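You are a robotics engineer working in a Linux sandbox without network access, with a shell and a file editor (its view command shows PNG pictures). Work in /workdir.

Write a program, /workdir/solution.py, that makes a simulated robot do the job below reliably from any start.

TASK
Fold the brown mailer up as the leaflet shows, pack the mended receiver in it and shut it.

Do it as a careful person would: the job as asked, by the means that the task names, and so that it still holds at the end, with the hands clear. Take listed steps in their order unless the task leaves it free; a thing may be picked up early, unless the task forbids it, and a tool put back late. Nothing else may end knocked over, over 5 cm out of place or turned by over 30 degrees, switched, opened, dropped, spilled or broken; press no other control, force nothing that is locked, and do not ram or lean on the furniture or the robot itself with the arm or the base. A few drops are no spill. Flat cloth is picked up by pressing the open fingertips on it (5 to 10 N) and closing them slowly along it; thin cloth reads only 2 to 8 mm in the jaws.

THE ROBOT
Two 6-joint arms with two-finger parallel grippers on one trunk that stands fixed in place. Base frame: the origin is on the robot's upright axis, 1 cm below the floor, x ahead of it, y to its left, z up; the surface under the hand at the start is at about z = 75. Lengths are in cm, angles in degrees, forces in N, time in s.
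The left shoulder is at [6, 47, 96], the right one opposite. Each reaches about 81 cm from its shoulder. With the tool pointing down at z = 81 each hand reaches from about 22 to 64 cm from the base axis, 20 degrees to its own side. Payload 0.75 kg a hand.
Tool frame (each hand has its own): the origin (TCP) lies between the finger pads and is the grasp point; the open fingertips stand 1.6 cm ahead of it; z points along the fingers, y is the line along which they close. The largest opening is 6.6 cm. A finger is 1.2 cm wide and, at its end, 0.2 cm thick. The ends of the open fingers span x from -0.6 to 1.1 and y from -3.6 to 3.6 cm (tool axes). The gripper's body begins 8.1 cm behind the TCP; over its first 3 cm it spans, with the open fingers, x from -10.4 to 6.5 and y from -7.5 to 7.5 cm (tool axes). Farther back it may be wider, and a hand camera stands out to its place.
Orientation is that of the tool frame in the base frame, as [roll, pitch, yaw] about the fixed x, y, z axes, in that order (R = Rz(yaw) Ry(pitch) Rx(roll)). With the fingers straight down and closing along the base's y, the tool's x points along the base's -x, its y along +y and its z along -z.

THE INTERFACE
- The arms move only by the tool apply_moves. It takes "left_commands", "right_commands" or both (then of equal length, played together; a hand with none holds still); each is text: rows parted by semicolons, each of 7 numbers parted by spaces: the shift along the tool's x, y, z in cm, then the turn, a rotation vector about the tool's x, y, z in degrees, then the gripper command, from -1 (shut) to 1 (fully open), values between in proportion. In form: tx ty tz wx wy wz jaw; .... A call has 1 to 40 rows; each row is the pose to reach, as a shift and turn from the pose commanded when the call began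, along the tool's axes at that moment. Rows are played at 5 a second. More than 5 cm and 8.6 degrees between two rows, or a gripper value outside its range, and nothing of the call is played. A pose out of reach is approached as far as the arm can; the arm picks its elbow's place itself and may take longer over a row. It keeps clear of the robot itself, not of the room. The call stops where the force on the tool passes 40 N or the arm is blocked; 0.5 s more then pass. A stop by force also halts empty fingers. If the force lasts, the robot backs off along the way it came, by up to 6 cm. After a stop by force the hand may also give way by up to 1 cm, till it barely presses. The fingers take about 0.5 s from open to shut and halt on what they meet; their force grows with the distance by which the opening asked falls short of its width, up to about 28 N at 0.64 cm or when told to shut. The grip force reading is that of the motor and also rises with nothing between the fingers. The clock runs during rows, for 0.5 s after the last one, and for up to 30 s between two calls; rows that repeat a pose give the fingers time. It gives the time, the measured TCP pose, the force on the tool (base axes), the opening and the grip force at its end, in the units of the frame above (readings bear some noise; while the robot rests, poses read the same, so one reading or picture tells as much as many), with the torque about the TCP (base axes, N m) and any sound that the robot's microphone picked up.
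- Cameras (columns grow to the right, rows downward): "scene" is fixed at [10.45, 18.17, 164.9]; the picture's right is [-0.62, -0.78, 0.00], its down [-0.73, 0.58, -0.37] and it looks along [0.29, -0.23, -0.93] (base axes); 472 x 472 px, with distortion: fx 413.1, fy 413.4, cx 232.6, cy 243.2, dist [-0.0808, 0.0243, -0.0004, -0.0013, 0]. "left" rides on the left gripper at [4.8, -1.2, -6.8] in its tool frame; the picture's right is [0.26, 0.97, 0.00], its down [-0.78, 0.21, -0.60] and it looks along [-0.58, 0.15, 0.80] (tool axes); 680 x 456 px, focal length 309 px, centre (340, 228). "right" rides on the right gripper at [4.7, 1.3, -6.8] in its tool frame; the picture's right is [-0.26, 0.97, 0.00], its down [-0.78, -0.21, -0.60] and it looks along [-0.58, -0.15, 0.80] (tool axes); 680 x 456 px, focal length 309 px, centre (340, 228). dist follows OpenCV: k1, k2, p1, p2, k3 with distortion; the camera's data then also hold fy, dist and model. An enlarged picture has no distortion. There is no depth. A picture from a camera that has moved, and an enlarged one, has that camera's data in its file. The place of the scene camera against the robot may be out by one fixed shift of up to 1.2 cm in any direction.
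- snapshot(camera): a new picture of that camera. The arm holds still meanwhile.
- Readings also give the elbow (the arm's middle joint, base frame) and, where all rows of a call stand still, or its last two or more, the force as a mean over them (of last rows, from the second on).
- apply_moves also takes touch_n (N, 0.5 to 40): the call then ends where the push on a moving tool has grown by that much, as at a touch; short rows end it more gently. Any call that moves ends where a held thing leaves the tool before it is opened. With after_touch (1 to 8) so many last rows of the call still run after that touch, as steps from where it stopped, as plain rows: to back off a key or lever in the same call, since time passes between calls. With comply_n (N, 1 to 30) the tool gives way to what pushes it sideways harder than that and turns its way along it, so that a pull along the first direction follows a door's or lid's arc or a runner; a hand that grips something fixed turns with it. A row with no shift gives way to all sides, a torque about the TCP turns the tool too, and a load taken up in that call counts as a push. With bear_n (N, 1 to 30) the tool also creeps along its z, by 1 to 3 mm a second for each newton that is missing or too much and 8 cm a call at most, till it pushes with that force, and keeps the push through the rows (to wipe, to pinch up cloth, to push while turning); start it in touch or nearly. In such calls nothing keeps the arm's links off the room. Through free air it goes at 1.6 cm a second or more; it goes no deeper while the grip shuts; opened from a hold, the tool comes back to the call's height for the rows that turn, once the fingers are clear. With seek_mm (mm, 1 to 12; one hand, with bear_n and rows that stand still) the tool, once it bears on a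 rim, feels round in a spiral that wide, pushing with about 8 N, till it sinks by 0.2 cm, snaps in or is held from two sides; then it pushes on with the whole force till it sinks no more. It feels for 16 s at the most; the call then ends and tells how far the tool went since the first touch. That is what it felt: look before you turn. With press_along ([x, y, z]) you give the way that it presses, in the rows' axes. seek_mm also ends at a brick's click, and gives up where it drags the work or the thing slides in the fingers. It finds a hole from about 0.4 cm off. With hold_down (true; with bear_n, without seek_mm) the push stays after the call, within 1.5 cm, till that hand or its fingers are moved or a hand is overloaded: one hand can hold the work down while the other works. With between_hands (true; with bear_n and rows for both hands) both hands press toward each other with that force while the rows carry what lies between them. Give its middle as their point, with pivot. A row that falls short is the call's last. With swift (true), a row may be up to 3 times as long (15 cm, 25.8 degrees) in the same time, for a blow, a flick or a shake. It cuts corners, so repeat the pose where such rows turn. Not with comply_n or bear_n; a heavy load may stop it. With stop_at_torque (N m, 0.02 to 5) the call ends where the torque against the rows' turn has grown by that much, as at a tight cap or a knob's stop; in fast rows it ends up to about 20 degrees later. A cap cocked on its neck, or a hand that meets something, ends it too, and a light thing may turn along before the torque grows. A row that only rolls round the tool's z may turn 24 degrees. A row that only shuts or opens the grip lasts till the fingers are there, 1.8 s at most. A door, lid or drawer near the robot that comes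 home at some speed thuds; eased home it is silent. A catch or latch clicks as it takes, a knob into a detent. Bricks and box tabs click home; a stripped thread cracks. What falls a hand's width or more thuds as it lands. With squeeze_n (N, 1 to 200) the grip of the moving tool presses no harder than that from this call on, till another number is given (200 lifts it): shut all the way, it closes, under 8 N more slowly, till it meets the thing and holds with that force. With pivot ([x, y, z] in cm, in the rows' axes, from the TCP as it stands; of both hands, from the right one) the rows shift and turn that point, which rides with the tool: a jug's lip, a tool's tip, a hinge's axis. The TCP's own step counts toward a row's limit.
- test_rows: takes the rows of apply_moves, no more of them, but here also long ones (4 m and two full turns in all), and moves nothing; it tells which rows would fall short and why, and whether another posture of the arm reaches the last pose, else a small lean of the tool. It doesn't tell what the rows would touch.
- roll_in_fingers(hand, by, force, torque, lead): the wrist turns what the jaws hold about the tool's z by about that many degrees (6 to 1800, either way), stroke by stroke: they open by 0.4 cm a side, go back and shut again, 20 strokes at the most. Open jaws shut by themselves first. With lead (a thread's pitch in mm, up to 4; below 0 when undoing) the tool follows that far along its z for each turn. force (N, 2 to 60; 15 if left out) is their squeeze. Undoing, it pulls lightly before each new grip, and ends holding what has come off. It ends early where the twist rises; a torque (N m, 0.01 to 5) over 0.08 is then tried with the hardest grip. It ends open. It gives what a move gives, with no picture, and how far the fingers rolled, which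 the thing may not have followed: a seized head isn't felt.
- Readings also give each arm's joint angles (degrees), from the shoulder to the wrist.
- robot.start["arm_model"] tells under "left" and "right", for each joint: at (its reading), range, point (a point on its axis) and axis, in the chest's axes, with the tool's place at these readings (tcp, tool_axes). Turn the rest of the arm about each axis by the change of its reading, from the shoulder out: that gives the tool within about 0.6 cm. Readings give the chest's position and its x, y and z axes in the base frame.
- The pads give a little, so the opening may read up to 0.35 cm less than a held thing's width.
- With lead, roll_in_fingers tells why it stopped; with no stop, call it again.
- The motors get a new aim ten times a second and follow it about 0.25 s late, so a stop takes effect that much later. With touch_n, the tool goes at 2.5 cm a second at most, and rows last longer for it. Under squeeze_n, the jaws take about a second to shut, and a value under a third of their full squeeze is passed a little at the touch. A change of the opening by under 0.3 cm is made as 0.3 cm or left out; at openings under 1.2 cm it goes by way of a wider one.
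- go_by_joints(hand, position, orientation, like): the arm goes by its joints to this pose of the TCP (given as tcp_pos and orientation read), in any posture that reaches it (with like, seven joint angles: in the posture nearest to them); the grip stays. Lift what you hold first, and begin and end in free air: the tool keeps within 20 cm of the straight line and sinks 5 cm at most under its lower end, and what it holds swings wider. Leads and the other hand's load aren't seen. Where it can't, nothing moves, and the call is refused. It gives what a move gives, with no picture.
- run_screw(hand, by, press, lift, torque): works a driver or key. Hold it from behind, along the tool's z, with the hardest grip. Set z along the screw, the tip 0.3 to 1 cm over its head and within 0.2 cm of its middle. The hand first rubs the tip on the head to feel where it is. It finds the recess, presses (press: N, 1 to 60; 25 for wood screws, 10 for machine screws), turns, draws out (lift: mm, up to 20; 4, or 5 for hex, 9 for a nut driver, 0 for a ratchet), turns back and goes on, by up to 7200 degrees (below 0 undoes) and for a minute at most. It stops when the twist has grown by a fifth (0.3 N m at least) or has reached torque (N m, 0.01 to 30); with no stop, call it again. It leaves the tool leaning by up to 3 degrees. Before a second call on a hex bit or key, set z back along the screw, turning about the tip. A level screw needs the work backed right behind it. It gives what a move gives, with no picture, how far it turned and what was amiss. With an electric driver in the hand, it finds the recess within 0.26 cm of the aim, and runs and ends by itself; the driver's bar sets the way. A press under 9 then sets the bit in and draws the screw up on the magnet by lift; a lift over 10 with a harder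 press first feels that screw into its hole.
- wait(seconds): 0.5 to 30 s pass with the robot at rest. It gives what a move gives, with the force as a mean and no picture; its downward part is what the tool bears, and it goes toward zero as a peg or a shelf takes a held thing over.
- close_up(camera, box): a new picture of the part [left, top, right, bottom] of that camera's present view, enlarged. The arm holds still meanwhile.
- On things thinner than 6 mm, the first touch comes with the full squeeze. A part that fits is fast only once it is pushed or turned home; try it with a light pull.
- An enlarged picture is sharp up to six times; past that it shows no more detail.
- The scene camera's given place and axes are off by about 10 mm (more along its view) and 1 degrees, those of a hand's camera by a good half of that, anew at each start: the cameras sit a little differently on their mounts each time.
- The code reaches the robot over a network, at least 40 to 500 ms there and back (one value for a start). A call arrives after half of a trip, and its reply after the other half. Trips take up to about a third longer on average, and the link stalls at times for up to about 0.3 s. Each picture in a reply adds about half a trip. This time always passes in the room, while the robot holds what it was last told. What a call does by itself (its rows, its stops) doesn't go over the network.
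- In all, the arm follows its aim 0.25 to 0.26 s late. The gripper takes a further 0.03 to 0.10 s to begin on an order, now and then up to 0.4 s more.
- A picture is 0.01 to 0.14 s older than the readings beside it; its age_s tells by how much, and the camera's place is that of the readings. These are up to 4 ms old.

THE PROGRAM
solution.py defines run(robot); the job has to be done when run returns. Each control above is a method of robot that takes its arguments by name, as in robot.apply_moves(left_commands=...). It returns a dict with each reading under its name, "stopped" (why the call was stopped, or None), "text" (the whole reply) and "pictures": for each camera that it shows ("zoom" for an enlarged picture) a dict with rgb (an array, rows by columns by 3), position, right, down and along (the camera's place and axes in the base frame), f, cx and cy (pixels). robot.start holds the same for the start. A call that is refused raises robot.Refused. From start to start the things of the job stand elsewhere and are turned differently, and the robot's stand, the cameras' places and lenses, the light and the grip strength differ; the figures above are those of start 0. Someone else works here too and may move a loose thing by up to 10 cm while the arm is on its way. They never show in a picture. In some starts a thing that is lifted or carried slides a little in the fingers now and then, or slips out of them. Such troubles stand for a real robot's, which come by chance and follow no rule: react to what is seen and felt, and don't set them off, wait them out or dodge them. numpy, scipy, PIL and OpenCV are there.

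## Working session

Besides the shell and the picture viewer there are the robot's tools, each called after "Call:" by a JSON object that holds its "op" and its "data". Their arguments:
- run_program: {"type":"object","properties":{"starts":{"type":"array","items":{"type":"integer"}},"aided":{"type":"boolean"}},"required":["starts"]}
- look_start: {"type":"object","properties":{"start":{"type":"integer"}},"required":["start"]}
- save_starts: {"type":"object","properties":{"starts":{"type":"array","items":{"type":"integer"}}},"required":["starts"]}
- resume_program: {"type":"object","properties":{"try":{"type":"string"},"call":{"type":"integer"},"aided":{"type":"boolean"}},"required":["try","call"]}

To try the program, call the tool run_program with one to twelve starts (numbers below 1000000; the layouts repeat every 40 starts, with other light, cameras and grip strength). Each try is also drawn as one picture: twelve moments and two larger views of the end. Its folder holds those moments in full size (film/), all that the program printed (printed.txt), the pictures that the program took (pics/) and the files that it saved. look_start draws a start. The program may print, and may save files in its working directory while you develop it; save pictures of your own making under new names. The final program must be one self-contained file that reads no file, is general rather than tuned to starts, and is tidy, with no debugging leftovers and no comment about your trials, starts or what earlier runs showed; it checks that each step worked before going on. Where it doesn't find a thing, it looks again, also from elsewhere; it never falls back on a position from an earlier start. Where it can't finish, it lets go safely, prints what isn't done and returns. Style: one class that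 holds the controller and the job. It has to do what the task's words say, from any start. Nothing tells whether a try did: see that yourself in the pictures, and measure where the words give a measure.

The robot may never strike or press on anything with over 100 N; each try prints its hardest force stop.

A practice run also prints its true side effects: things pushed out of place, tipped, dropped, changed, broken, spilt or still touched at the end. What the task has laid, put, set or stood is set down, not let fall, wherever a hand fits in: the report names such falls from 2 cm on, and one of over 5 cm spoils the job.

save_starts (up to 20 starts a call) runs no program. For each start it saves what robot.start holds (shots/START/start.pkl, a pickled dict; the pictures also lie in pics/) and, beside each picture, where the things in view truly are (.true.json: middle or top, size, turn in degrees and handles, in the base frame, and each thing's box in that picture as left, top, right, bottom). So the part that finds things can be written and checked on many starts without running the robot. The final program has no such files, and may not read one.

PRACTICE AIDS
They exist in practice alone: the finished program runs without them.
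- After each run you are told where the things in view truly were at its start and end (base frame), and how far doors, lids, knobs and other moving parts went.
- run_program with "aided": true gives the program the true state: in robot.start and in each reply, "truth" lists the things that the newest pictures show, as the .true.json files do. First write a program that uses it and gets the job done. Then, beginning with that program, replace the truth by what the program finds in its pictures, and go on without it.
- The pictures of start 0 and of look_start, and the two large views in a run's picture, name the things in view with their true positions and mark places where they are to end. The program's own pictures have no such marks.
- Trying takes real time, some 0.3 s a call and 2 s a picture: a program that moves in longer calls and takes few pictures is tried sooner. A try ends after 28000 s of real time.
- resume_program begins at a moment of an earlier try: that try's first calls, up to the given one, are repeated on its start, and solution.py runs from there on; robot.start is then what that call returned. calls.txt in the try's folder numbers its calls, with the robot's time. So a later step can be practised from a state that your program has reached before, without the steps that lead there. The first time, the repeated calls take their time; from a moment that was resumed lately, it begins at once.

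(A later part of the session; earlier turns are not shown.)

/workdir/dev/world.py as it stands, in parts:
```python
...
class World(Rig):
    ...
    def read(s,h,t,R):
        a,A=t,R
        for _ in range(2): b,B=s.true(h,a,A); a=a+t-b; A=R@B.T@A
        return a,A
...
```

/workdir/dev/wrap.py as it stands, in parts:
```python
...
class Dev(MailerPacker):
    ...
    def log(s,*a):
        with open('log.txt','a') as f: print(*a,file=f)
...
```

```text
truly, parts that move: brown mailer right inner wall turns from 90 (shut) to 0 (open) degrees: -0 at the start, -0 to 107.8 on the way, 88.3 at the end; brown mailer right wall top turns from 90 (shut) to 0 (open) degrees: -0 at the start, -0.5 to 98.7 on the way, 90.9 at the end; brown mailer right outer wall turns from 90 (shut) to 0 (open) degrees: -0 at the start, -0 to 90.4 on the way, 89.5 at the end; brown mailer right front ear turns from 90 (shut) to 0 (open) degrees: -0 at the start, -37.6 to 154.1 on the way, 89.4 at the end; brown mailer left back ear turns from 90 (shut) to 0 (open) degrees: 0 at the start, -31.2 to 151.6 on the way, 89.4 at the end; brown mailer right back ear turns from 90 (shut) to 0 (open) degrees: 0 at the start, -31.2 to 152.8 on the way, 89.4 at the end; brown mailer back wall turns from 90 (shut) to 0 (open) degrees: -0 at the start, -0 to 141.7 on the way, 91.2 at the end; brown mailer left outer wall turns from 90 (shut) to 0 (open) degrees: -0 at the start, -0 to 90.4 on the way, 89.5 at the end
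laying the mailer out: stopped in row 3 (left hand): the force on the tool passed its limit at 41 N (the readings are from after the stop); the commanded pose is now the measured one
The receiver is packed and the mailer is shut.

start 6: the program ran to its end; ended at 1078 s after 371 calls; force stops 1, the hardest at 56 N; side effects: none; picture: runs/111_start6/film.png
truly, at the start (base frame, cm): brown mailer middle [29.4, 13.6, 74.7], turned -82.0 degrees; mended receiver middle [31.1, -17.2, 75.7], turned -53.0 degrees; brown mailer inside top [29.8, 13.7, 74.8], turned -82.0 degrees; brown mailer left lid wing middle [43.6, 24.7, 74.7], turned to 0.0 degrees (shut 90.0, open 0.0); brown mailer left back ear middle [35.7, 24.8, 74.7], turned to 0.0 degrees (shut 90.0, open 0.0); brown mailer lid middle [44.7, 15.7, 74.7], turned to -0.0 degrees (shut 90.0, open 0.0); brown mailer tuck flap middle [51.9, 16.6, 74.7], turned to -0.0 degrees (shut 90.0, open 0.0); brown mailer left wall top middle [27.6, 27.5, 74.7], turned to -0.0 degrees (shut 90.0, open 0.0); brown mailer left inner wall middle [27.2, 30.4, 74.7], turned to -0.0 degrees (shut 90.0, open 0.0); brown mailer left outer wall middle [28.0, 24.6, 74.7], turned to -0.0 degrees (shut 90.0, open 0.0); brown mailer back wall middle [37.2, 14.7, 74.7], turned to -0.0 degrees (shut 90.0, open 0.0); brown mailer right inner wall middle [31.6, -3.1, 74.7], turned to -0.0 degrees (shut 90.0, open 0.0); brown mailer right wall top middle [31.3, -0.2, 74.7], turned to -0.0 degrees (shut 90.0, open 0.0); brown mailer right outer wall middle [30.9, 2.7, 74.7], turned to -0.0 degrees (shut 90.0, open 0.0); brown mailer right front ear middle [23.2, 2.5, 74.7], turned to -0.0 degrees (shut 90.0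, open 0.0); brown mailer right back ear middle [38.4, 4.5, 74.7], turned to 0.0 degrees (shut 90.0, open 0.0)
truly, at the end (base frame, cm): brown mailer right wall top middle [38.0, -4.3, 80.0], turned to 93.1 degrees (shut 90.0, open 0.0); brown mailer left wall top middle [37.5, 11.8, 80.0], turned to 90.2 degrees (shut 90.0, open 0.0); brown mailer right outer wall middle [38.0, -4.6, 77.3], turned to 89.5 degrees (shut 90.0, open 0.0); brown mailer left outer wall middle [37.5, 12.1, 77.3], turned to 89.5 degrees (shut 90.0, open 0.0); brown mailer right lid wing middle [38.0, -3.5, 77.8], turned to 88.8 degrees (shut 90.0, open 0.0); brown mailer left lid wing middle [37.6, 11.0, 77.8], turned to 88.8 degrees (shut 90.0, open 0.0); brown mailer right inner wall middle [38.0, -3.9, 77.4], turned to 86.1 degrees (shut 90.0, open 0.0); brown mailer left inner wall middle [37.5, 11.4, 77.4], turned to 89.1 degrees (shut 90.0, open 0.0); brown mailer lid middle [37.8, 3.7, 79.7], turned to 91.4 degrees (shut 90.0, open 0.0); brown mailer front wall middle [32.6, 3.6, 77.3], turned to 89.2 degrees (shut 90.0, open 0.0); brown mailer tuck flap middle [32.9, 3.6, 77.2], turned to 88.1 degrees (shut 90.0, open 0.0); brown mailer back wall middle [42.9, 3.9, 77.3], turned to 91.3 degrees (shut 90.0, open 0.0); racing wheel middle [41.2, -34.7, 78.1], turned 2.0 degrees; racing wheel middle [32.8, -34.9, 78.1], turned 2.0 degrees; wheel board middle [37.0, -38.2, 75.1], turned -88.0 degrees; car battery middle [53.8, -33.6, 75.6], turned -88.0 degrees
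truly, parts that move: brown mailer left lid wing turns from 90 (shut) to 0 (open) degrees: 0 at the start, -16.9 to 143.3 on the way, 88.8 at the end; brown mailer left back ear turns from 90 (shut) to 0 (open) degrees: 0 at the start, -29.7 to 150.6 on the way, 89.4 at the end; brown mailer lid turns from 90 (shut) to 0 (open) degrees: -0 at the start, -0 to 91.4 on the way, 91.4 at the end; brown mailer tuck flap turns from 90 (shut) to 0 (open) degrees: -0 at the start, -0 to 120.7 on the way, 88.1 at the end; brown mailer left wall top turns from 90 (shut) to 0 (open) degrees: -0 at the start, -0 to 98.5 on the way, 90.2 at the end; brown mailer left inner wall turns from 90 (shut) to 0 (open) degrees: -0 at the start, -0 to 109.3 on the way, 89.1 at the end; brown mailer left outer wall turns from 90 (shut) to 0 (open) degrees: -0 at the start, -0.1 to 90.5 on the way, 89.5 at the end; brown mailer back wall turns from 90 (shut) to 0 (open) degrees: -0 at the start, -0 to 148.7 on the way, 91.3 at the end
laying the mailer out: stopped in row 3 (left hand): the force on the tool passed its limit at 56 N (the readings are from after the stop); the commanded pose is now the measured one
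The receiver is packed and the mailer is shut.

start 7: the program ran to its end; ended at 1146 s after 390 calls; force stops 0; side effects: none; picture: runs/111_start7/film.png
truly, at the start (base frame, cm): brown mailer middle [29.5, 12.1, 75.0], turned -104.0 degrees; mended receiver middle [39.2, -11.0, 76.1], turned 130.0 degrees; brown mailer inside top [29.9, 12.0, 75.2], turned -104.0 degrees; brown mailer left outer wall middle [32.2, 22.7, 75.0], turned to -0.0 degrees (shut 90.0, open 0.0); brown mailer left wall top middle [33.0, 25.6, 75.0], turned to -0.0 degrees (shut 90.0, open 0.0); brown mailer left inner wall middle [33.7, 28.4, 75.0], turned to -0.0 degrees (shut 90.0, open 0.0); brown mailer left back ear middle [39.5, 20.1, 75.0], turned to 0.0 degrees (shut 90.0, open 0.0); brown mailer right back ear middle [34.5, 0.3, 75.0], turned to 0.0 degrees (shut 90.0, open 0.0); brown mailer right inner wall middle [25.4, -4.3, 75.0], turned to -0.0 degrees (shut 90.0, open 0.0); brown mailer right wall top middle [26.1, -1.5, 75.0], turned to -0.0 degrees (shut 90.0, open 0.0); brown mailer left front ear middle [24.6, 23.9, 75.0], turned to -0.0 degrees (shut 90.0, open 0.0); brown mailer right lid wing middle [42.4, -0.6, 75.0], turned to 0.0 degrees (shut 90.0, open 0.0); brown mailer right outer wall middle [26.8, 1.4, 75.0], turned to -0.0 degrees (shut 90.0, open 0.0); brown mailer back wall middle [37.1, 10.2, 75.0], turned to -0.0 degrees (shut 90.0, open 0.0); brown mailer left lid wing middle [46.8, 17.1, 75.0], turned to 0.0 degrees (shut 90.0, open 0.0); brown mailer front wall middle [22.0, 14.0, 75.0], turned to 0.0 degrees (shut 90.0, open 0.0)
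truly, at the end (base frame, cm): brown mailer left wall top middle [37.0, 12.3, 80.4], turned to 81.1 degrees (shut 90.0, open 0.0); brown mailer right wall top middle [37.4, -3.8, 80.3], turned to 88.4 degrees (shut 90.0, open 0.0); brown mailer left outer wall middle [37.0, 12.6, 77.7], turned to 89.5 degrees (shut 90.0, open 0.0); brown mailer right outer wall middle [37.4, -4.1, 77.7], turned to 89.5 degrees (shut 90.0, open 0.0); brown mailer left lid wing middle [37.1, 11.5, 78.2], turned to 88.8 degrees (shut 90.0, open 0.0); brown mailer left inner wall middle [37.0, 11.9, 77.9], turned to 98.1 degrees (shut 90.0, open 0.0); brown mailer right lid wing middle [37.4, -3.0, 78.2], turned to 88.8 degrees (shut 90.0, open 0.0); brown mailer right inner wall middle [37.4, -3.4, 77.8], turned to 90.8 degrees (shut 90.0, open 0.0); brown mailer lid middle [37.2, 4.3, 80.1], turned to 91.4 degrees (shut 90.0, open 0.0); brown mailer front wall middle [32.0, 4.1, 77.6], turned to 89.3 degrees (shut 90.0, open 0.0); brown mailer tuck flap middle [32.3, 4.2, 77.6], turned to 88.0 degrees (shut 90.0, open 0.0); brown mailer back wall middle [42.3, 4.4, 77.7], turned to 91.2 degrees (shut 90.0, open 0.0); racing wheel middle [38.4, -36.6, 78.5], turned -2.0 degrees; racing wheel middle [30.0, -36.4, 78.5], turned -2.0 degrees; wheel board middle [34.0, -39.9, 75.5], turned -92.0 degrees; car battery middle [51.1, -36.2, 76.0], turned -92.0 degrees
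truly, parts that move: brown mailer left outer wall turns from 90 (shut) to 0 (open) degrees: -0 at the start, -0 to 90.4 on the way, 89.5 at the end; brown mailer left wall top turns from 90 (shut) to 0 (open) degrees: -0 at the start, -0 to 98.4 on the way, 81.1 at the end; brown mailer left inner wall turns from 90 (shut) to 0 (open) degrees: -0 at the start, -0 to 110.8 on the way, 98.1 at the end; brown mailer left back ear turns from 90 (shut) to 0 (open) degrees: 0 at the start, -27.8 to 151.2 on the way, 89.5 at the end; brown mailer right back ear turns from 90 (shut) to 0 (open) degrees: 0 at the start, -27.8 to 152.2 on the way, 89.4 at the end; brown mailer right inner wall turns from 90 (shut) to 0 (open) degrees: -0 at the start, -0 to 109.2 on the way, 90.8 at the end; brown mailer right wall top turns from 90 (shut) to 0 (open) degrees: -0 at the start, -0.6 to 98.3 on the way, 88.4 at the end; brown mailer left front ear turns from 90 (shut) to 0 (open) degrees: -0 at the start, -32.4 to 149.1 on the way, 89.4 at the end
packing the receiver: the receiver is no longer where it was
The receiver is packed and the mailer is shut.

start 9: the program ran to its end; ended at 1000 s after 353 calls; force stops 0; side effects: none; picture: runs/111_start9/film.png
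truly, at the start (base frame, cm): brown mailer middle [29.9, 19.7, 73.8], turned -97.0 degrees; mended receiver middle [33.9, -11.2, 74.9], turned 122.0 degrees; brown mailer inside top [30.3, 19.6, 74.0], turned -97.0 degrees; brown mailer left back ear middle [38.8, 28.9, 73.8], turned to 0.0 degrees (shut 90.0, open 0.0); brown mailer left lid wing middle [46.4, 26.8, 73.8], turned to 0.0 degrees (shut 90.0, open 0.0); brown mailer left inner wall middle [32.0, 36.4, 73.8], turned to -0.0 degrees (shut 90.0, open 0.0); brown mailer left wall top middle [31.6, 33.5, 73.8], turned to -0.0 degrees (shut 90.0, open 0.0); brown mailer left outer wall middle [31.2, 30.6, 73.8], turned to -0.0 degrees (shut 90.0, open 0.0); brown mailer back wall middle [37.7, 18.7, 73.8], turned to -0.0 degrees (shut 90.0, open 0.0); brown mailer lid middle [45.2, 17.8, 73.8], turned to -0.0 degrees (shut 90.0, open 0.0); brown mailer left front ear middle [23.6, 30.7, 73.8], turned to -0.0 degrees (shut 90.0, open 0.0); brown mailer tuck flap middle [52.5, 16.9, 73.8], turned to -0.0 degrees (shut 90.0, open 0.0); brown mailer right inner wall middle [27.9, 2.9, 73.8], turned to -0.0 degrees (shut 90.0, open 0.0); brown mailer right wall top middle [28.2, 5.8, 73.8], turned to -0.0 degrees (shut 90.0, open 0.0); brown mailer right outer wall middle [28.6, 8.7, 73.8], turned to -0.0 degrees (shut 90.0, open 0.0); brown mailer right back ear middle [36.3, 8.6, 73.8], turned to 0.0 degrees (shut 90.0, open 0.0)
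truly, at the end (base frame, cm): brown mailer right wall top middle [37.5, -2.6, 79.1], turned to 93.8 degrees (shut 90.0, open 0.0); brown mailer left wall top middle [37.4, 13.4, 79.2], turned to 85.9 degrees (shut 90.0, open 0.0); brown mailer right outer wall middle [37.5, -2.9, 76.5], turned to 89.5 degrees (shut 90.0, open 0.0); brown mailer right lid wing middle [37.5, -1.8, 77.0], turned to 88.8 degrees (shut 90.0, open 0.0); brown mailer left outer wall middle [37.4, 13.8, 76.5], turned to 89.5 degrees (shut 90.0, open 0.0); brown mailer right inner wall middle [37.5, -2.2, 76.5], turned to 85.4 degrees (shut 90.0, open 0.0); brown mailer left lid wing middle [37.5, 12.7, 77.0], turned to 88.8 degrees (shut 90.0, open 0.0); brown mailer left inner wall middle [37.4, 13.1, 76.6], turned to 93.3 degrees (shut 90.0, open 0.0); racing wheel middle [37.5, -30.0, 77.3], turned -1.0 degrees; brown mailer lid middle [37.5, 5.4, 78.9], turned to 91.4 degrees (shut 90.0, open 0.0); racing wheel middle [29.1, -29.9, 77.3], turned -1.0 degrees; brown mailer front wall middle [32.3, 5.4, 76.4], turned to 89.2 degrees (shut 90.0, open 0.0); brown mailer tuck flap middle [32.6, 5.4, 76.4], turned to 88.1 degrees (shut 90.0, open 0.0); brown mailer back wall middle [42.6, 5.4, 76.5], turned to 91.2 degrees (shut 90.0, open 0.0); car battery middle [50.1, -29.4, 74.8], turned -91.0 degrees; wheel board middle [33.1, -33.3, 74.3], turned -91.0 degrees
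truly, parts that move: brown mailer left back ear turns from 90 (shut) to 0 (open) degrees: 0 at the start, -29.4 to 150 on the way, 89.4 at the end; brown mailer left lid wing turns from 90 (shut) to 0 (open) degrees: 0 at the start, -17.7 to 147.6 on the way, 88.8 at the end; brown mailer left inner wall turns from 90 (shut) to 0 (open) degrees: -0 at the start, -0.9 to 108.6 on the way, 93.3 at the end; brown mailer left wall top turns from 90 (shut) to 0 (open) degrees: -0 at the start, -0 to 98.3 on the way, 85.9 at the end; brown mailer left outer wall turns from 90 (shut) to 0 (open) degrees: -0 at the start, -0.1 to 90.4 on the way, 89.5 at the end; brown mailer back wall turns from 90 (shut) to 0 (open) degrees: -0 at the start, -0 to 148.6 on the way, 91.2 at the end; brown mailer lid turns from 90 (shut) to 0 (open) degrees: -0 at the start, -1.2 to 91.4 on the way, 91.4 at the end; brown mailer left front ear turns from 90 (shut) to 0 (open) degrees: -0 at the start, -33.2 to 150.5 on the way, 89.4 at the end
The receiver is packed and the mailer is shut.

start 10: the program ran to its end; ended at 1121 s after 359 calls; force stops 0; side effects: none; picture: runs/111_start10/film.png
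truly, at the start (base frame, cm): brown mailer middle [37.2, 10.1, 73.3], turned -122.0 degrees; mended receiver middle [34.7, -16.6, 74.3], turned -38.0 degrees; brown mailer inside top [37.5, 9.9, 73.4], turned -122.0 degrees; brown mailer left front ear middle [36.2, 22.8, 73.3], turned to -0.0 degrees (shut 90.0, open 0.0); brown mailer left outer wall middle [43.1, 19.4, 73.3], turned to -0.0 degrees (shut 90.0, open 0.0); brown mailer left wall top middle [44.7, 21.9, 73.3], turned to -0.0 degrees (shut 90.0, open 0.0); brown mailer front wall middle [30.7, 14.3, 73.3], turned to 0.0 degrees (shut 90.0, open 0.0); brown mailer left inner wall middle [46.3, 24.3, 73.3], turned to -0.0 degrees (shut 90.0, open 0.0); brown mailer left back ear middle [49.2, 14.6, 73.3], turned to 0.0 degrees (shut 90.0, open 0.0); brown mailer right inner wall middle [28.1, -4.2, 73.3], turned to -0.0 degrees (shut 90.0, open 0.0); brown mailer right back ear middle [38.2, -2.6, 73.3], turned to 0.0 degrees (shut 90.0, open 0.0); brown mailer right wall top middle [29.7, -1.7, 73.3], turned to -0.0 degrees (shut 90.0, open 0.0); brown mailer back wall middle [43.8, 5.9, 73.3], turned to -0.0 degrees (shut 90.0, open 0.0); brown mailer right outer wall middle [31.3, 0.8, 73.3], turned to -0.0 degrees (shut 90.0, open 0.0); brown mailer right lid wing middle [45.4, -5.9, 73.3], turned to 0.0 degrees (shut 90.0, open 0.0); racing wheel middle [33.7, -32.3, 76.7], turned -7.0 degrees
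truly, at the end (base frame, cm): brown mailer left wall top middle [36.9, 11.4, 78.6], turned to 82.7 degrees (shut 90.0, open 0.0); brown mailer right wall top middle [37.0, -4.6, 78.6], turned to 91.2 degrees (shut 90.0, open 0.0); brown mailer right outer wall middle [37.0, -4.9, 76.0], turned to 89.5 degrees (shut 90.0, open 0.0); brown mailer left outer wall middle [36.9, 11.8, 76.0], turned to 89.5 degrees (shut 90.0, open 0.0); brown mailer right lid wing middle [37.1, -3.8, 76.4], turned to 88.8 degrees (shut 90.0, open 0.0); brown mailer left lid wing middle [37.0, 10.7, 76.4], turned to 88.8 degrees (shut 90.0, open 0.0); brown mailer left inner wall middle [36.9, 11.1, 76.1], turned to 96.5 degrees (shut 90.0, open 0.0); brown mailer right inner wall middle [37.0, -4.2, 76.0], turned to 88.0 degrees (shut 90.0, open 0.0); racing wheel middle [33.7, -32.3, 76.7], turned -7.0 degrees; brown mailer lid middle [37.0, 3.4, 78.4], turned to 91.4 degrees (shut 90.0, open 0.0); racing wheel middle [42.0, -33.3, 76.7], turned -7.0 degrees; brown mailer front wall middle [31.8, 3.4, 75.9], turned to 89.3 degrees (shut 90.0, open 0.0); brown mailer tuck flap middle [32.1, 3.4, 75.8], turned to 88.0 degrees (shut 90.0, open 0.0); brown mailer back wall middle [42.1, 3.4, 76.0], turned to 91.2 degrees (shut 90.0, open 0.0); wheel board middle [37.4, -36.2, 73.7], turned -97.0 degrees; racing wheel middle [32.9, -39.1, 76.7], turned 173.0 degrees
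truly, parts that move: brown mailer left front ear turns from 90 (shut) to 0 (open) degrees: -0 at the start, -44.2 to 149.5 on the way, 89.4 at the end; brown mailer left outer wall turns from 90 (shut) to 0 (open) degrees: -0 at the start, -0.1 to 90.3 on the way, 89.5 at the end; brown mailer left wall top turns from 90 (shut) to 0 (open) degrees: -0 at the start, -0 to 98.3 on the way, 82.7 at the end; brown mailer front wall turns from 90 (shut) to 0 (open) degrees: 0 at the start, 0 to 150.7 on the way, 89.3 at the end; brown mailer left inner wall turns from 90 (shut) to 0 (open) degrees: -0 at the start, -0 to 103.6 on the way, 96.5 at the end; brown mailer left back ear turns from 90 (shut) to 0 (open) degrees: 0 at the start, -29.3 to 149.6 on the way, 89.4 at the end; brown mailer right inner wall turns from 90 (shut) to 0 (open) degrees: -0 at the start, -0 to 109 on the way, 88 at the end; brown mailer right back ear turns from 90 (shut) to 0 (open) degrees: 0 at the start, -29.3 to 150.9 on the way, 89.4 at the end
The receiver is packed and the mailer is shut.

start 11: the program ran to its end; ended at 1055 s after 379 calls; force stops 0; side effects: none; picture: runs/111_start11/film.png
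truly, at the start (base frame, cm): brown mailer middle [37.6, 13.6, 73.5], turned -102.0 degrees; mended receiver middle [31.7, -14.0, 74.5], turned 98.0 degrees; brown mailer inside top [38.0, 13.6, 73.6], turned -102.0 degrees; brown mailer right inner wall middle [34.2, -2.9, 73.5], turned to -0.0 degrees (shut 90.0, open 0.0); brown mailer right wall top middle [34.8, -0.1, 73.5], turned to -0.0 degrees (shut 90.0, open 0.0); brown mailer right back ear middle [43.1, 2.1, 73.5], turned to 0.0 degrees (shut 90.0, open 0.0); brown mailer right outer wall middle [35.4, 2.9, 73.5], turned to -0.0 degrees (shut 90.0, open 0.0); brown mailer left front ear middle [32.2, 25.2, 73.5], turned to -0.0 degrees (shut 90.0, open 0.0); brown mailer left outer wall middle [39.9, 24.4, 73.5], turned to -0.0 degrees (shut 90.0, open 0.0); brown mailer right lid wing middle [51.0, 1.6, 73.5], turned to 0.0 degrees (shut 90.0, open 0.0); brown mailer left wall top middle [40.5, 27.3, 73.5], turned to -0.0 degrees (shut 90.0, open 0.0); brown mailer front wall middle [30.0, 15.2, 73.5], turned to 0.0 degrees (shut 90.0, open 0.0); brown mailer left inner wall middle [41.0, 30.2, 73.5], turned to -0.0 degrees (shut 90.0, open 0.0); racing wheel middle [37.7, -35.3, 76.9], turned -5.0 degrees; brown mailer right front ear middle [28.1, 5.2, 73.5], turned to -0.0 degrees (shut 90.0, open 0.0); brown mailer left back ear middle [47.2, 22.1, 73.5], turned to 0.0 degrees (shut 90.0, open 0.0)
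truly, at the end (base frame, cm): brown mailer right wall top middle [37.7, -3.5, 78.8], turned to 85.6 degrees (shut 90.0, open 0.0); brown mailer left wall top middle [36.9, 12.5, 78.8], turned to 85.1 degrees (shut 90.0, open 0.0); brown mailer right outer wall middle [37.7, -3.8, 76.1], turned to 89.5 degrees (shut 90.0, open 0.0); brown mailer left outer wall middle [36.9, 12.8, 76.1], turned to 89.5 degrees (shut 90.0, open 0.0); brown mailer right lid wing middle [37.7, -2.7, 76.6], turned to 88.8 degrees (shut 90.0, open 0.0); brown mailer right inner wall middle [37.7, -3.1, 76.2], turned to 93.6 degrees (shut 90.0, open 0.0); brown mailer left lid wing middle [37.0, 11.7, 76.6], turned to 88.8 degrees (shut 90.0, open 0.0); brown mailer left inner wall middle [36.9, 12.1, 76.2], turned to 94.1 degrees (shut 90.0, open 0.0); brown mailer lid middle [37.3, 4.5, 78.5], turned to 91.4 degrees (shut 90.0, open 0.0); brown mailer front wall middle [32.1, 4.2, 76.1], turned to 89.2 degrees (shut 90.0, open 0.0); brown mailer tuck flap middle [32.4, 4.3, 76.0], turned to 88.1 degrees (shut 90.0, open 0.0); brown mailer back wall middle [42.4, 4.7, 76.1], turned to 91.2 degrees (shut 90.0, open 0.0); racing wheel middle [37.7, -35.3, 76.9], turned -5.0 degrees; racing wheel middle [29.3, -34.5, 76.9], turned -5.0 degrees; wheel board middle [33.1, -38.3, 73.9], turned -95.0 degrees; car battery middle [50.3, -35.6, 74.4], turned -95.0 degrees
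truly, parts that move: brown mailer right inner wall turns from 90 (shut) to 0 (open) degrees: -0 at the start, -0 to 109.4 on the way, 93.6 at the end; brown mailer right wall top turns from 90 (shut) to 0 (open) degrees: -0 at the start, -0.5 to 98.1 on the way, 85.6 at the end; brown mailer right back ear turns from 90 (shut) to 0 (open) degrees: 0 at the start, -28.5 to 154.4 on the way, 89.4 at the end; brown mailer right outer wall turns from 90 (shut) to 0 (open) degrees: -0 at the start, -0 to 90.2 on the way, 89.5 at the end; brown mailer left front ear turns from 90 (shut) to 0 (open) degrees: -0 at the start, -27.9 to 150 on the way, 89.4 at the end; brown mailer left outer wall turns from 90 (shut) to 0 (open) degrees: -0 at the start, -0.1 to 90.4 on the way, 89.5 at the end; brown mailer right lid wing turns from 90 (shut) to 0 (open) degrees: 0 at the start, 0 to 150.5 on the way, 88.8 at the end; brown mailer left wall top turns from 90 (shut) to 0 (open) degrees: -0 at the start, -0 to 98.3 on the way, 85.1 at the end
The receiver is packed and the mailer is shut.

start 13: the program ran to its end; ended at 1108 s after 357 calls; force stops 0; side effects: none; picture: runs/111_start13/film.png
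truly, at the start (base frame, cm): brown mailer middle [38.2, 5.8, 74.7], turned -82.0 degrees; mended receiver middle [49.0, -18.2, 75.7], turned -140.0 degrees; brown mailer inside top [38.6, 5.9, 74.8], turned -82.0 degrees; brown mailer right front ear middle [32.1, -5.4, 74.7], turned to -0.0 degrees (shut 90.0, open 0.0); brown mailer right inner wall middle [40.6, -10.9, 74.7], turned to -0.0 degrees (shut 90.0, open 0.0); brown mailer right wall top middle [40.2, -8.0, 74.7], turned to -0.0 degrees (shut 90.0, open 0.0); brown mailer right outer wall middle [39.8, -5.1, 74.7], turned to -0.0 degrees (shut 90.0, open 0.0); brown mailer left front ear middle [29.1, 14.8, 74.7], turned to -0.0 degrees (shut 90.0, open 0.0); brown mailer left outer wall middle [36.6, 16.7, 74.7], turned to -0.0 degrees (shut 90.0, open 0.0); brown mailer left wall top middle [36.2, 19.6, 74.7], turned to -0.0 degrees (shut 90.0, open 0.0); brown mailer left inner wall middle [35.8, 22.5, 74.7], turned to -0.0 degrees (shut 90.0, open 0.0); brown mailer front wall middle [30.5, 4.7, 74.7], turned to 0.0 degrees (shut 90.0, open 0.0); brown mailer right back ear middle [47.2, -3.2, 74.7], turned to 0.0 degrees (shut 90.0, open 0.0); brown mailer left back ear middle [44.3, 17.0, 74.7], turned to 0.0 degrees (shut 90.0, open 0.0); brown mailer back wall middle [45.9, 6.9, 74.7], turned to -0.0 degrees (shut 90.0, open 0.0); brown mailer left lid wing middle [52.2, 17.0, 74.7], turned to 0.0 degrees (shut 90.0, open 0.0)
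truly, at the end (base frame, cm): brown mailer right wall top middle [38.1, -3.7, 80.0], turned to 86.7 degrees (shut 90.0, open 0.0); brown mailer left wall top middle [37.9, 12.3, 80.0], turned to 92.4 degrees (shut 90.0, open 0.0); brown mailer left outer wall middle [37.9, 12.6, 77.4], turned to 89.5 degrees (shut 90.0, open 0.0); brown mailer right outer wall middle [38.1, -4.1, 77.4], turned to 89.5 degrees (shut 90.0, open 0.0); brown mailer left lid wing middle [38.0, 11.5, 77.8], turned to 88.8 degrees (shut 90.0, open 0.0); brown mailer right lid wing middle [38.1, -3.0, 77.8], turned to 88.8 degrees (shut 90.0, open 0.0); brown mailer right inner wall middle [38.1, -3.4, 77.5], turned to 92.5 degrees (shut 90.0, open 0.0); brown mailer left inner wall middle [37.9, 11.9, 77.4], turned to 86.9 degrees (shut 90.0, open 0.0); brown mailer lid middle [38.1, 4.3, 79.8], turned to 91.4 degrees (shut 90.0, open 0.0); brown mailer front wall middle [32.8, 4.2, 77.3], turned to 89.2 degrees (shut 90.0, open 0.0); brown mailer tuck flap middle [33.1, 4.2, 77.2], turned to 88.1 degrees (shut 90.0, open 0.0); brown mailer back wall middle [43.1, 4.3, 77.4], turned to 91.3 degrees (shut 90.0, open 0.0); racing wheel middle [34.4, -43.9, 78.1], turned -2.0 degrees; racing wheel middle [42.8, -44.2, 78.1], turned -2.0 degrees; wheel board middle [38.4, -47.5, 75.1], turned -92.0 degrees; car battery middle [55.4, -43.7, 75.6], turned -92.0 degrees
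truly, parts that move: brown mailer right front ear turns from 90 (shut) to 0 (open) degrees: -0 at the start, -19 to 150.2 on the way, 89.4 at the end; brown mailer right inner wall turns from 90 (shut) to 0 (open) degrees: -0 at the start, -0 to 103.8 on the way, 92.5 at the end; brown mailer right wall top turns from 90 (shut) to 0 (open) degrees: -0 at the start, -0.5 to 98.2 on the way, 86.7 at the end; brown mailer right outer wall turns from 90 (shut) to 0 (open) degrees: -0 at the start, -0 to 90.5 on the way, 89.5 at the end; brown mailer left front ear turns from 90 (shut) to 0 (open) degrees: -0 at the start, -19 to 154 on the way, 89.4 at the end; brown mailer left outer wall turns from 90 (shut) to 0 (open) degrees: -0 at the start, -0 to 90.5 on the way, 89.5 at the end; brown mailer left wall top turns from 90 (shut) to 0 (open) degrees: -0 at the start, -0 to 98.4 on the way, 92.4 at the end; brown mailer left inner wall turns from 90 (shut) to 0 (open) degrees: -0 at the start, -0 to 109.2 on the way, 86.9 at the end
The receiver is packed and the mailer is shut.

start 14: the program ran to its end; ended at 994 s after 356 calls; force stops 0; side effects: none; picture: runs/111_start14/film.png
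truly, at the start (base frame, cm): brown mailer middle [30.8, 15.1, 73.6], turned -91.0 degrees; mended receiver middle [40.1, -16.4, 74.6], turned -59.0 degrees; brown mailer inside top [31.2, 15.1, 73.7], turned -91.0 degrees; brown mailer right inner wall middle [30.6, -1.8, 73.6], turned to -0.0 degrees (shut 90.0, open 0.0); brown mailer right wall top middle [30.6, 1.1, 73.6], turned to -0.0 degrees (shut 90.0, open 0.0); brown mailer right outer wall middle [30.7, 4.1, 73.6], turned to -0.0 degrees (shut 90.0, open 0.0); brown mailer right back ear middle [38.3, 4.8, 73.6], turned to 0.0 degrees (shut 90.0, open 0.0); brown mailer left back ear middle [38.6, 25.2, 73.6], turned to 0.0 degrees (shut 90.0, open 0.0); brown mailer left wall top middle [31.0, 29.1, 73.6], turned to -0.0 degrees (shut 90.0, open 0.0); brown mailer left outer wall middle [31.0, 26.1, 73.6], turned to -0.0 degrees (shut 90.0, open 0.0); brown mailer left inner wall middle [31.0, 32.0, 73.6], turned to -0.0 degrees (shut 90.0, open 0.0); brown mailer right lid wing middle [46.2, 5.8, 73.6], turned to 0.0 degrees (shut 90.0, open 0.0); brown mailer right front ear middle [23.0, 5.0, 73.6], turned to -0.0 degrees (shut 90.0, open 0.0); brown mailer left lid wing middle [46.5, 24.0, 73.6], turned to 0.0 degrees (shut 90.0, open 0.0); brown mailer back wall middle [38.6, 15.0, 73.6], turned to -0.0 degrees (shut 90.0, open 0.0); brown mailer left front ear middle [23.3, 25.4, 73.6], turned to -0.0 degrees (shut 90.0, open 0.0)
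truly, at the end (base frame, cm): brown mailer right wall top middle [30.7, -4.4, 78.9], turned to 94.2 degrees (shut 90.0, open 0.0); brown mailer left wall top middle [30.5, 11.7, 78.9], turned to 90.6 degrees (shut 90.0, open 0.0); brown mailer right outer wall middle [30.7, -4.7, 76.3], turned to 89.5 degrees (shut 90.0, open 0.0); brown mailer right lid wing middle [30.7, -3.6, 76.7], turned to 89.0 degrees (shut 90.0, open 0.0); brown mailer left outer wall middle [30.5, 12.0, 76.3], turned to 89.5 degrees (shut 90.0, open 0.0); brown mailer right inner wall middle [30.7, -4.0, 76.3], turned to 85.0 degrees (shut 90.0, open 0.0); brown mailer left lid wing middle [30.6, 10.9, 76.7], turned to 88.8 degrees (shut 90.0, open 0.0); brown mailer left inner wall middle [30.5, 11.3, 76.3], turned to 88.6 degrees (shut 90.0, open 0.0); brown mailer lid middle [30.6, 3.6, 78.7], turned to 91.4 degrees (shut 90.0, open 0.0); brown mailer back wall middle [35.7, 3.7, 76.3], turned to 91.3 degrees (shut 90.0, open 0.0); racing wheel middle [33.7, -34.9, 77.0], turned -2.0 degrees; brown mailer tuck flap middle [25.7, 3.6, 76.1], turned to 88.1 degrees (shut 90.0, open 0.0); brown mailer front wall middle [25.4, 3.6, 76.2], turned to 89.2 degrees (shut 90.0, open 0.0); racing wheel middle [42.1, -35.2, 77.0], turned -2.0 degrees; wheel board middle [37.6, -38.4, 74.0], turned -92.0 degrees; racing wheel middle [41.8, -42.0, 77.0], turned 178.0 degrees
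truly, parts that move: brown mailer right inner wall turns from 90 (shut) to 0 (open) degrees: -0 at the start, -0 to 108.8 on the way, 85 at the end; brown mailer right wall top turns from 90 (shut) to 0 (open) degrees: -0 at the start, -0.5 to 98.2 on the way, 94.2 at the end; brown mailer right outer wall turns from 90 (shut) to 0 (open) degrees: -0 at the start, -0 to 90.3 on the way, 89.5 at the end; brown mailer right back ear turns from 90 (shut) to 0 (open) degrees: 0 at the start, -27.8 to 150.8 on the way, 89.4 at the end; brown mailer left back ear turns from 90 (shut) to 0 (open) degrees: 0 at the start, -27.8 to 148.9 on the way, 89.4 at the end; brown mailer left wall top turns from 90 (shut) to 0 (open) degrees: -0 at the start, -0 to 98.4 on the way, 90.6 at the end; brown mailer left outer wall turns from 90 (shut) to 0 (open) degrees: -0 at the start, -0.1 to 90.4 on the way, 89.5 at the end; brown mailer left inner wall turns from 90 (shut) to 0 (open) degrees: -0 at the start, -0 to 109.8 on the way, 88.6 at the end
The receiver is packed and the mailer is shut.
```

```bash
cd /workdir && cat > sm <<'F'
#!/usr/bin/env python3
# sm RUN : repeated actions and troubles per start
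import sys,glob,re,collections
KEY={'crack_front_wall':4,'bend_front_wall':5,'sweep_ear':3,'fold_wing':3,'crease_tuck':4,'lower_lid':5,'press_lid':2,'raise_side_wall':6,'set_receiver_down':2,'crack_back_wall':6}
for d in sorted(glob.glob(f'/workdir/runs/{sys.argv[1]}_*')):
    out=[]; t=open(d+'/log.txt').read()
    for blk in re.split(r'^== ',t,flags=re.M)[1:]:
        k=blk.split()[0]; c=collections.Counter(re.findall(r'^    \. \d+ (\w+)',blk,flags=re.M))
        out+=[f'{k}:{n}x{c[n]/m:.1f}' for n,m in KEY.items() if c[n]>m]
        if c['latch_side_wall']: out.append(f"{k}:latch{c['latch_side_wall']}{'c'*blk.count('click')}")
        out+=[f'{k}:T{n}' for n in re.findall(r'TROUBLE (\d+)',blk)]+[f'{k}:{x}' for x in re.findall(r'heard: (?!click)([^\']*)',blk)]
    print(d.split('start')[1],*out,'|',re.findall(r'LID=\S+ tk=\S+',t)[-1:])
F
chmod +x sm; ./sm 111; V=2 ./lg 111/5 3 3 | grep -B4 -A3 '!!'; V=2 ./lg 111/4 2 2 | grep -B4 -A0 '!!'; V=2 ./lg 111/6 2 2 | grep -B4 -A0 '!!'; V=2 ./lg 111/14 15 15 | grep -v travel; ./lg 111/7 11 11
```

```text
10 3:crack_front_wallx2.0 9:latch7c 10:latch7c | ['LID=91 tk=88']
11 9:latch9c 10:latch16c | ['LID=91 tk=88']
13 3:crack_front_wallx2.0 9:latch9c 10:latch11c | ['LID=91 tk=88']
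14 9:latch9c 10:latch11c 15:lower_lidx2.0 | ['LID=91 tk=88']
21 3:crack_front_wallx2.0 9:latch7c 10:latch9c 15:lower_lidx2.0 | ['LID=91 tk=88']
4 2:T51 9:latch9c 10:latch9c | ['LID=92 tk=88']
5 1:T33 3:crack_front_wallx1.5 3:T116 9:latch9c 10:latch11c 15:press_lidx2.0 | ['LID=91 tk=88']
6 2:T51 9:latch9c 10:latch11c | ['LID=91 tk=88']
7 9:latch7c 10:latch14c 11:T298 | ['LID=91 tk=88']
9 9:latch7c 10:latch9c | ['LID=91 tk=88']
  110 hold_down r[-.1 .1 .2]g0.0
 look 111 at[35.1 9.2 73 -122.3] err[.1 -.1 0 -.3] 0s
  112 crack_front_wall l[0 0 -0]g6.6
  113 crack_front_wall l[.1 .5 .2]g6.6
 !! 114 stopped in row 9 (right hand): the arm was blocked (hand on something outside); the comman []
 TROUBLE 116 RuntimeError: stopped in row 9 (right hand): the arm was blocked (hand on something outside); the commanded pose is now the measured one ['fold_front_wall', 'crack_front_wall', 'move']
  117 let_go l[0 0 -0]g6.6 r[0 -.1 .1]g0.0
  120 let_go l[.1 -.1 -.1]g6.6
  44 travel l[-.1 0 -0]g6.6 r[0 -.1 -.2]g6.5
 look 46 at[29.1 3.6 73.3 -70.2] err[-.4 .4 -.3 -.2] 1s
  47 lay_out_blank l[0 0 -0]g0.0 r[0 -.1 0]g0.0
  48 lay_out_blank l[.1 -.1 .5]g0.0 r[0 .1 .3]g0.0
 !! 49 stopped in row 3 (left hand): the force on the tool passed its limit at 41 N (the readings []
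  44 travel l[0 -.1 -.1]g6.6 r[0 0 0]g6.5
 look 46 at[29 13.8 74.4 -81.5] err[-.4 .2 -.1 .5] 1s
  47 lay_out_blank l[-.1 -.2 -.1]g0.0 r[.2 0 -.2]g0.0
  48 lay_out_blank l[.1 0 .3]g0.0 r[-.1 .3 .4]g0.0
 !! 49 stopped in row 3 (left hand): the force on the tool passed its limit at 56 N (the readings []
#### runs/111_start14
== 15 shutting the lid n331 clock922 real956
 look 331 at[37.7 3.7 73.3 -89.8] err[0 -.2 -.2 -.8] LID=-2/? tk=54/55 1s
  332 lower_lid r[.1 0 -0]g6.6
  333 lower_lid l[.1 -.2 -.2]g6.0 tk=59
  337 lower_lid l[0 -.2 -.1]g3.7 LID=19 tk=96
  338 lower_lid l[.2 .8 1.3]g5.7 LID=10
  339 lower_lid l[.1 0 .2]g5.6 LID=3 tk=57
 look 342 at[30.2 3.2 73.3 -90] err[-1.4 -.2 -.2 0] LID=-5/2 tk=62/56 1s
  343 lower_lid r[0 0 -0]g6.6
  344 lower_lid l[0 -.2 -.1]g5.9 tk=63
  345 lower_lid l[0 -.2 -.1]g3.6 LID=70 tk=110 lw=88
  346 lower_lid l[-.3 .1 -.2]g5.6 LID=91 tk=88
  347 lower_lid l[.2 .2 .3]g5.6
 look 350 at[30.5 3.5 73.3 -90.6] err[-.1 -.1 -.2 -1.6] LID=92/91 tk=130/? 1s
  352 press_lid l[-.3 -.1 -.4]g6.6
  353 press_lid l[.3 .1 .5]g6.6
 look 356 at[30.5 3.5 73.3 -89.8] err[-.1 -.1 -.2 -.8] LID=92/91 tk=152/? 1s
END n356 clock993 real1017 FW=89 BW=91 LID=91 tk=88 lfe=89 lbe=89 lw=89 lO=90 lT=91 lI=89 rfe=89 rbe=89 rw=89 rO=90 rT=94 rI=85
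#### runs/111_start7
== 11 packing the receiver n289 clock827 real815
 look 289 at[37.2 3.8 74.6 -88.2] err[.1 -.5 -.2 -.2] 1s
 recv 291 None true[55.6, -22.4, 76.1] 
 recv 294 [55.7 -22.9 84] err[.1 -.5 0] 
 recv 296 [55.7 -22.9 84] err[.1 -.5 0] 
 recv 298 None true[51.9, -15.6, 76.1] 
 TROUBLE 298 RuntimeError: the receiver is no longer where it was []
 look 309 at[37.2 3.9 74.6 -88.2] err[.1 -.4 -.2 -.2] 1s
 recv 311 None true[51.9, -15.6, 76.1] 
 recv 314 [52.1 -16.1 82] err[.2 -.5 0] 
 recv 316 [52 -16.1 82] err[.1 -.5 0] 
 recv 318 [52 -16.1 82] err[.1 -.5 0] 
 look 329 at[37.1 3.8 74.6 -88.2] err[0 -.5 -.2 -.2] 1s
 recv 331 [37.4 3.9 93] err[.3 -.2 1] 
```

```bash
cd /workdir && for s in 111/21 111/5; do V=2 ./lg $s 15 15 | grep -v "travel\|==\|END"; done; for s in 4 6 7 9 10 11 13; do V=2 ./lg 111/$s 15 15 | grep "look\|lower_lid l" | sed -n '1p;3p;6p' | sed 's/err\[[^]]*\]//' | tr '\n' ';'; echo; done; for s in 10 13 21; do V=2 ./lg 111/$s 3 3 | grep "crack\|look" | sed -n '2p;4,5p;8p;10,11p' | sed 's/crack_front_wall//' | tr '\n' ';'; echo; done
```

```text
#### runs/111_start21
 look 347 at[37.5 3.7 73.9 -88.8] err[0 .2 -.3 .2] LID=-1/? tk=51/53 1s
  348 lower_lid r[0 0 0]g6.6
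  349 lower_lid l[.1 -.2 -.3]g6.0 tk=72
  353 lower_lid l[.1 -.2 .1]g3.7 LID=64 tk=133 lw=88
  354 lower_lid l[0 1 .7]g5.5 FW=85 LID=83 tk=94
  355 lower_lid l[.2 0 .1]g5.6 FW=89 LID=67 tk=102
 look 358 at[36.2 3.9 73.9 -88] err[-.2 .2 -.3 0] LID=67/67 tk=101/? 1s
  359 lower_lid r[0 -.1 .1]g6.6
  360 lower_lid l[0 -.1 -.3]g6.0
  361 lower_lid l[-.1 -.1 -.2]g3.6 LID=91 tk=89
  362 lower_lid l[-.1 1 .8]g5.5
  363 lower_lid l[.2 0 .2]g5.6
 look 366 at[34.9 4.2 73.9 -83.6] err[-.2 .1 -.3 .4] LID=92/91 tk=106/? 1s
  368 press_lid l[-.1 -.1 -.3]g6.6
  369 press_lid l[.2 .2 .1]g6.6
 look 372 at[34.8 4.3 73.9 -83.6] err[-.3 .2 -.3 .4] LID=92/91 tk=86/? 1s
#### runs/111_start5
 look 375 at[37.7 6 73 -90.2] err[.1 -.1 0 -.2] LID=-2/? tk=52/55 1s
  376 lower_lid r[.1 -.1 0]g6.6
  377 lower_lid l[0 -.1 -.2]g5.9 tk=62
  381 lower_lid l[0 -.2 -.1]g3.7 LID=66 tk=128 lw=88
  382 lower_lid l[-.2 .1 -.2]g5.6 LID=91 tk=88
  383 lower_lid l[.1 .1 .1]g5.6
 look 386 at[36.9 6.5 73 -89.2] err[0 -.1 0 .8] LID=92/? tk=82/? 1s
  388 press_lid l[-.2 -.1 -.4]g6.6
  389 press_lid l[.1 0 .1]g6.6
 look 392 at[36.9 6.5 73 -89.4] err[0 -.1 0 .6] LID=92/? tk=75/? 1s
 look 392 at[36.9 6.5 73 -89.4] err[0 -.1 0 .6] LID=92/? tk=76/? 1s
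  394 press_lid l[-.3 -.1 -.4]g6.5
  395 press_lid l[.1 0 .2]g6.6
 look 398 at[36.9 6.5 73 -89] err[0 -.1 0 1] LID=92/? tk=76/? 1s
 look 359 at[37.4 3.9 73.2 -88.2]  LID=4/? tk=54/55 1s;  365 lower_lid l[.2 -.3 -.1]g3.7 LID=70 tk=121 lw=88 rw=88; look 370 at[36 4.3 73.2 -88]  LID=86/85 tk=88/? 1s;
 look 354 at[37.6 3.8 74.2 -88.4]  LID=5/? tk=54/57 1s;  360 lower_lid l[.1 -.3 -.2]g3.7 LID=69 tk=115 lw=88 rw=88; look 365 at[37.5 4.1 74.2 -87.2]  LID=92/91 tk=86/? 1s;
 look 376 at[38.3 3.6 74.6 -90.2]  LID=5/? tk=54/55 1s;  379 lower_lid l[.2 -.2 -.1]g3.6 LID=68 tk=123 lw=88; look 384 at[37.3 3.8 74.6 -89]  LID=82/81 tk=86/? 1s;
 look 336 at[37.7 4.7 73.6 -90]  LID=2/? tk=53/55 1s;  342 lower_lid l[-.1 -.2 -.1]g3.6 LID=67 tk=125 rw=88; look 347 at[37.3 5.1 73.6 -90.8]  LID=92/? tk=98/? 1s;
 look 345 at[38 3.3 72.8 -89.8]  LID=4/? tk=54/56 1s;  348 lower_lid l[.1 -.3 -.2]g3.6 LID=69 tk=126 lw=88; look 353 at[36.8 3.7 72.8 -89.4]  LID=81/80 tk=89/? 1s;
 look 362 at[38 4.2 73.2 -89.6]  LID=4/? tk=54/54 1s;  368 lower_lid l[.1 -.3 -.1]g3.7 LID=70 tk=116 lw=88; look 373 at[37.5 4.4 73.2 -87]  LID=92/91 tk=78/? 1s;
 look 340 at[38.1 4.2 74.5 -88.6]  LID=5/? tk=52/54 1s;  346 lower_lid l[.1 -.2 -.2]g3.7 LID=69 tk=118 rw=88; look 351 at[38 4.5 74.5 -88.6]  LID=93/91 tk=81/? 1s;
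 look 99 at[38.6 6.6 72.8 -89.8] err[-.1 .1 -.3 .2] 0s;  101  l[.2 0 .3]g6.6;  102  l[-1.8 4 .1]g6.6; look 113 at[38.7 6.9 72.8 -91] err[-.1 .1 -.3 -0] 0s;  115  l[.3 0 .3]g6.6;  116  l[.2 -.1 -.1]g6.6 FW=37;
 look 87 at[38.9 6.4 74.5 -86.7] err[-.1 .1 0 1.3] 0s;  89  l[0 .2 .1]g6.6;  90  l[-2.2 4.3 -.1]g6.6; look 101 at[38.9 6.7 74.5 -87.5] err[0 .2 0 .5] 0s;  103  l[.1 .1 .1]g6.6;  104  l[.1 .1 -.1]g6.6 FW=39;
 look 89 at[37 7.1 73.9 -113] err[-.1 0 -.3 -0] 0s;  91  l[.1 .2 .4]g6.6;  92  l[-1.4 2.5 .3]g6.6 FW=6; look 103 at[36.2 7.1 73.9 -114] err[-.1 .1 -.3 -0] 0s;  105  l[.2 .5 .4]g6.6;  106  l[.1 .9 .3]g6.6 FW=48;
```

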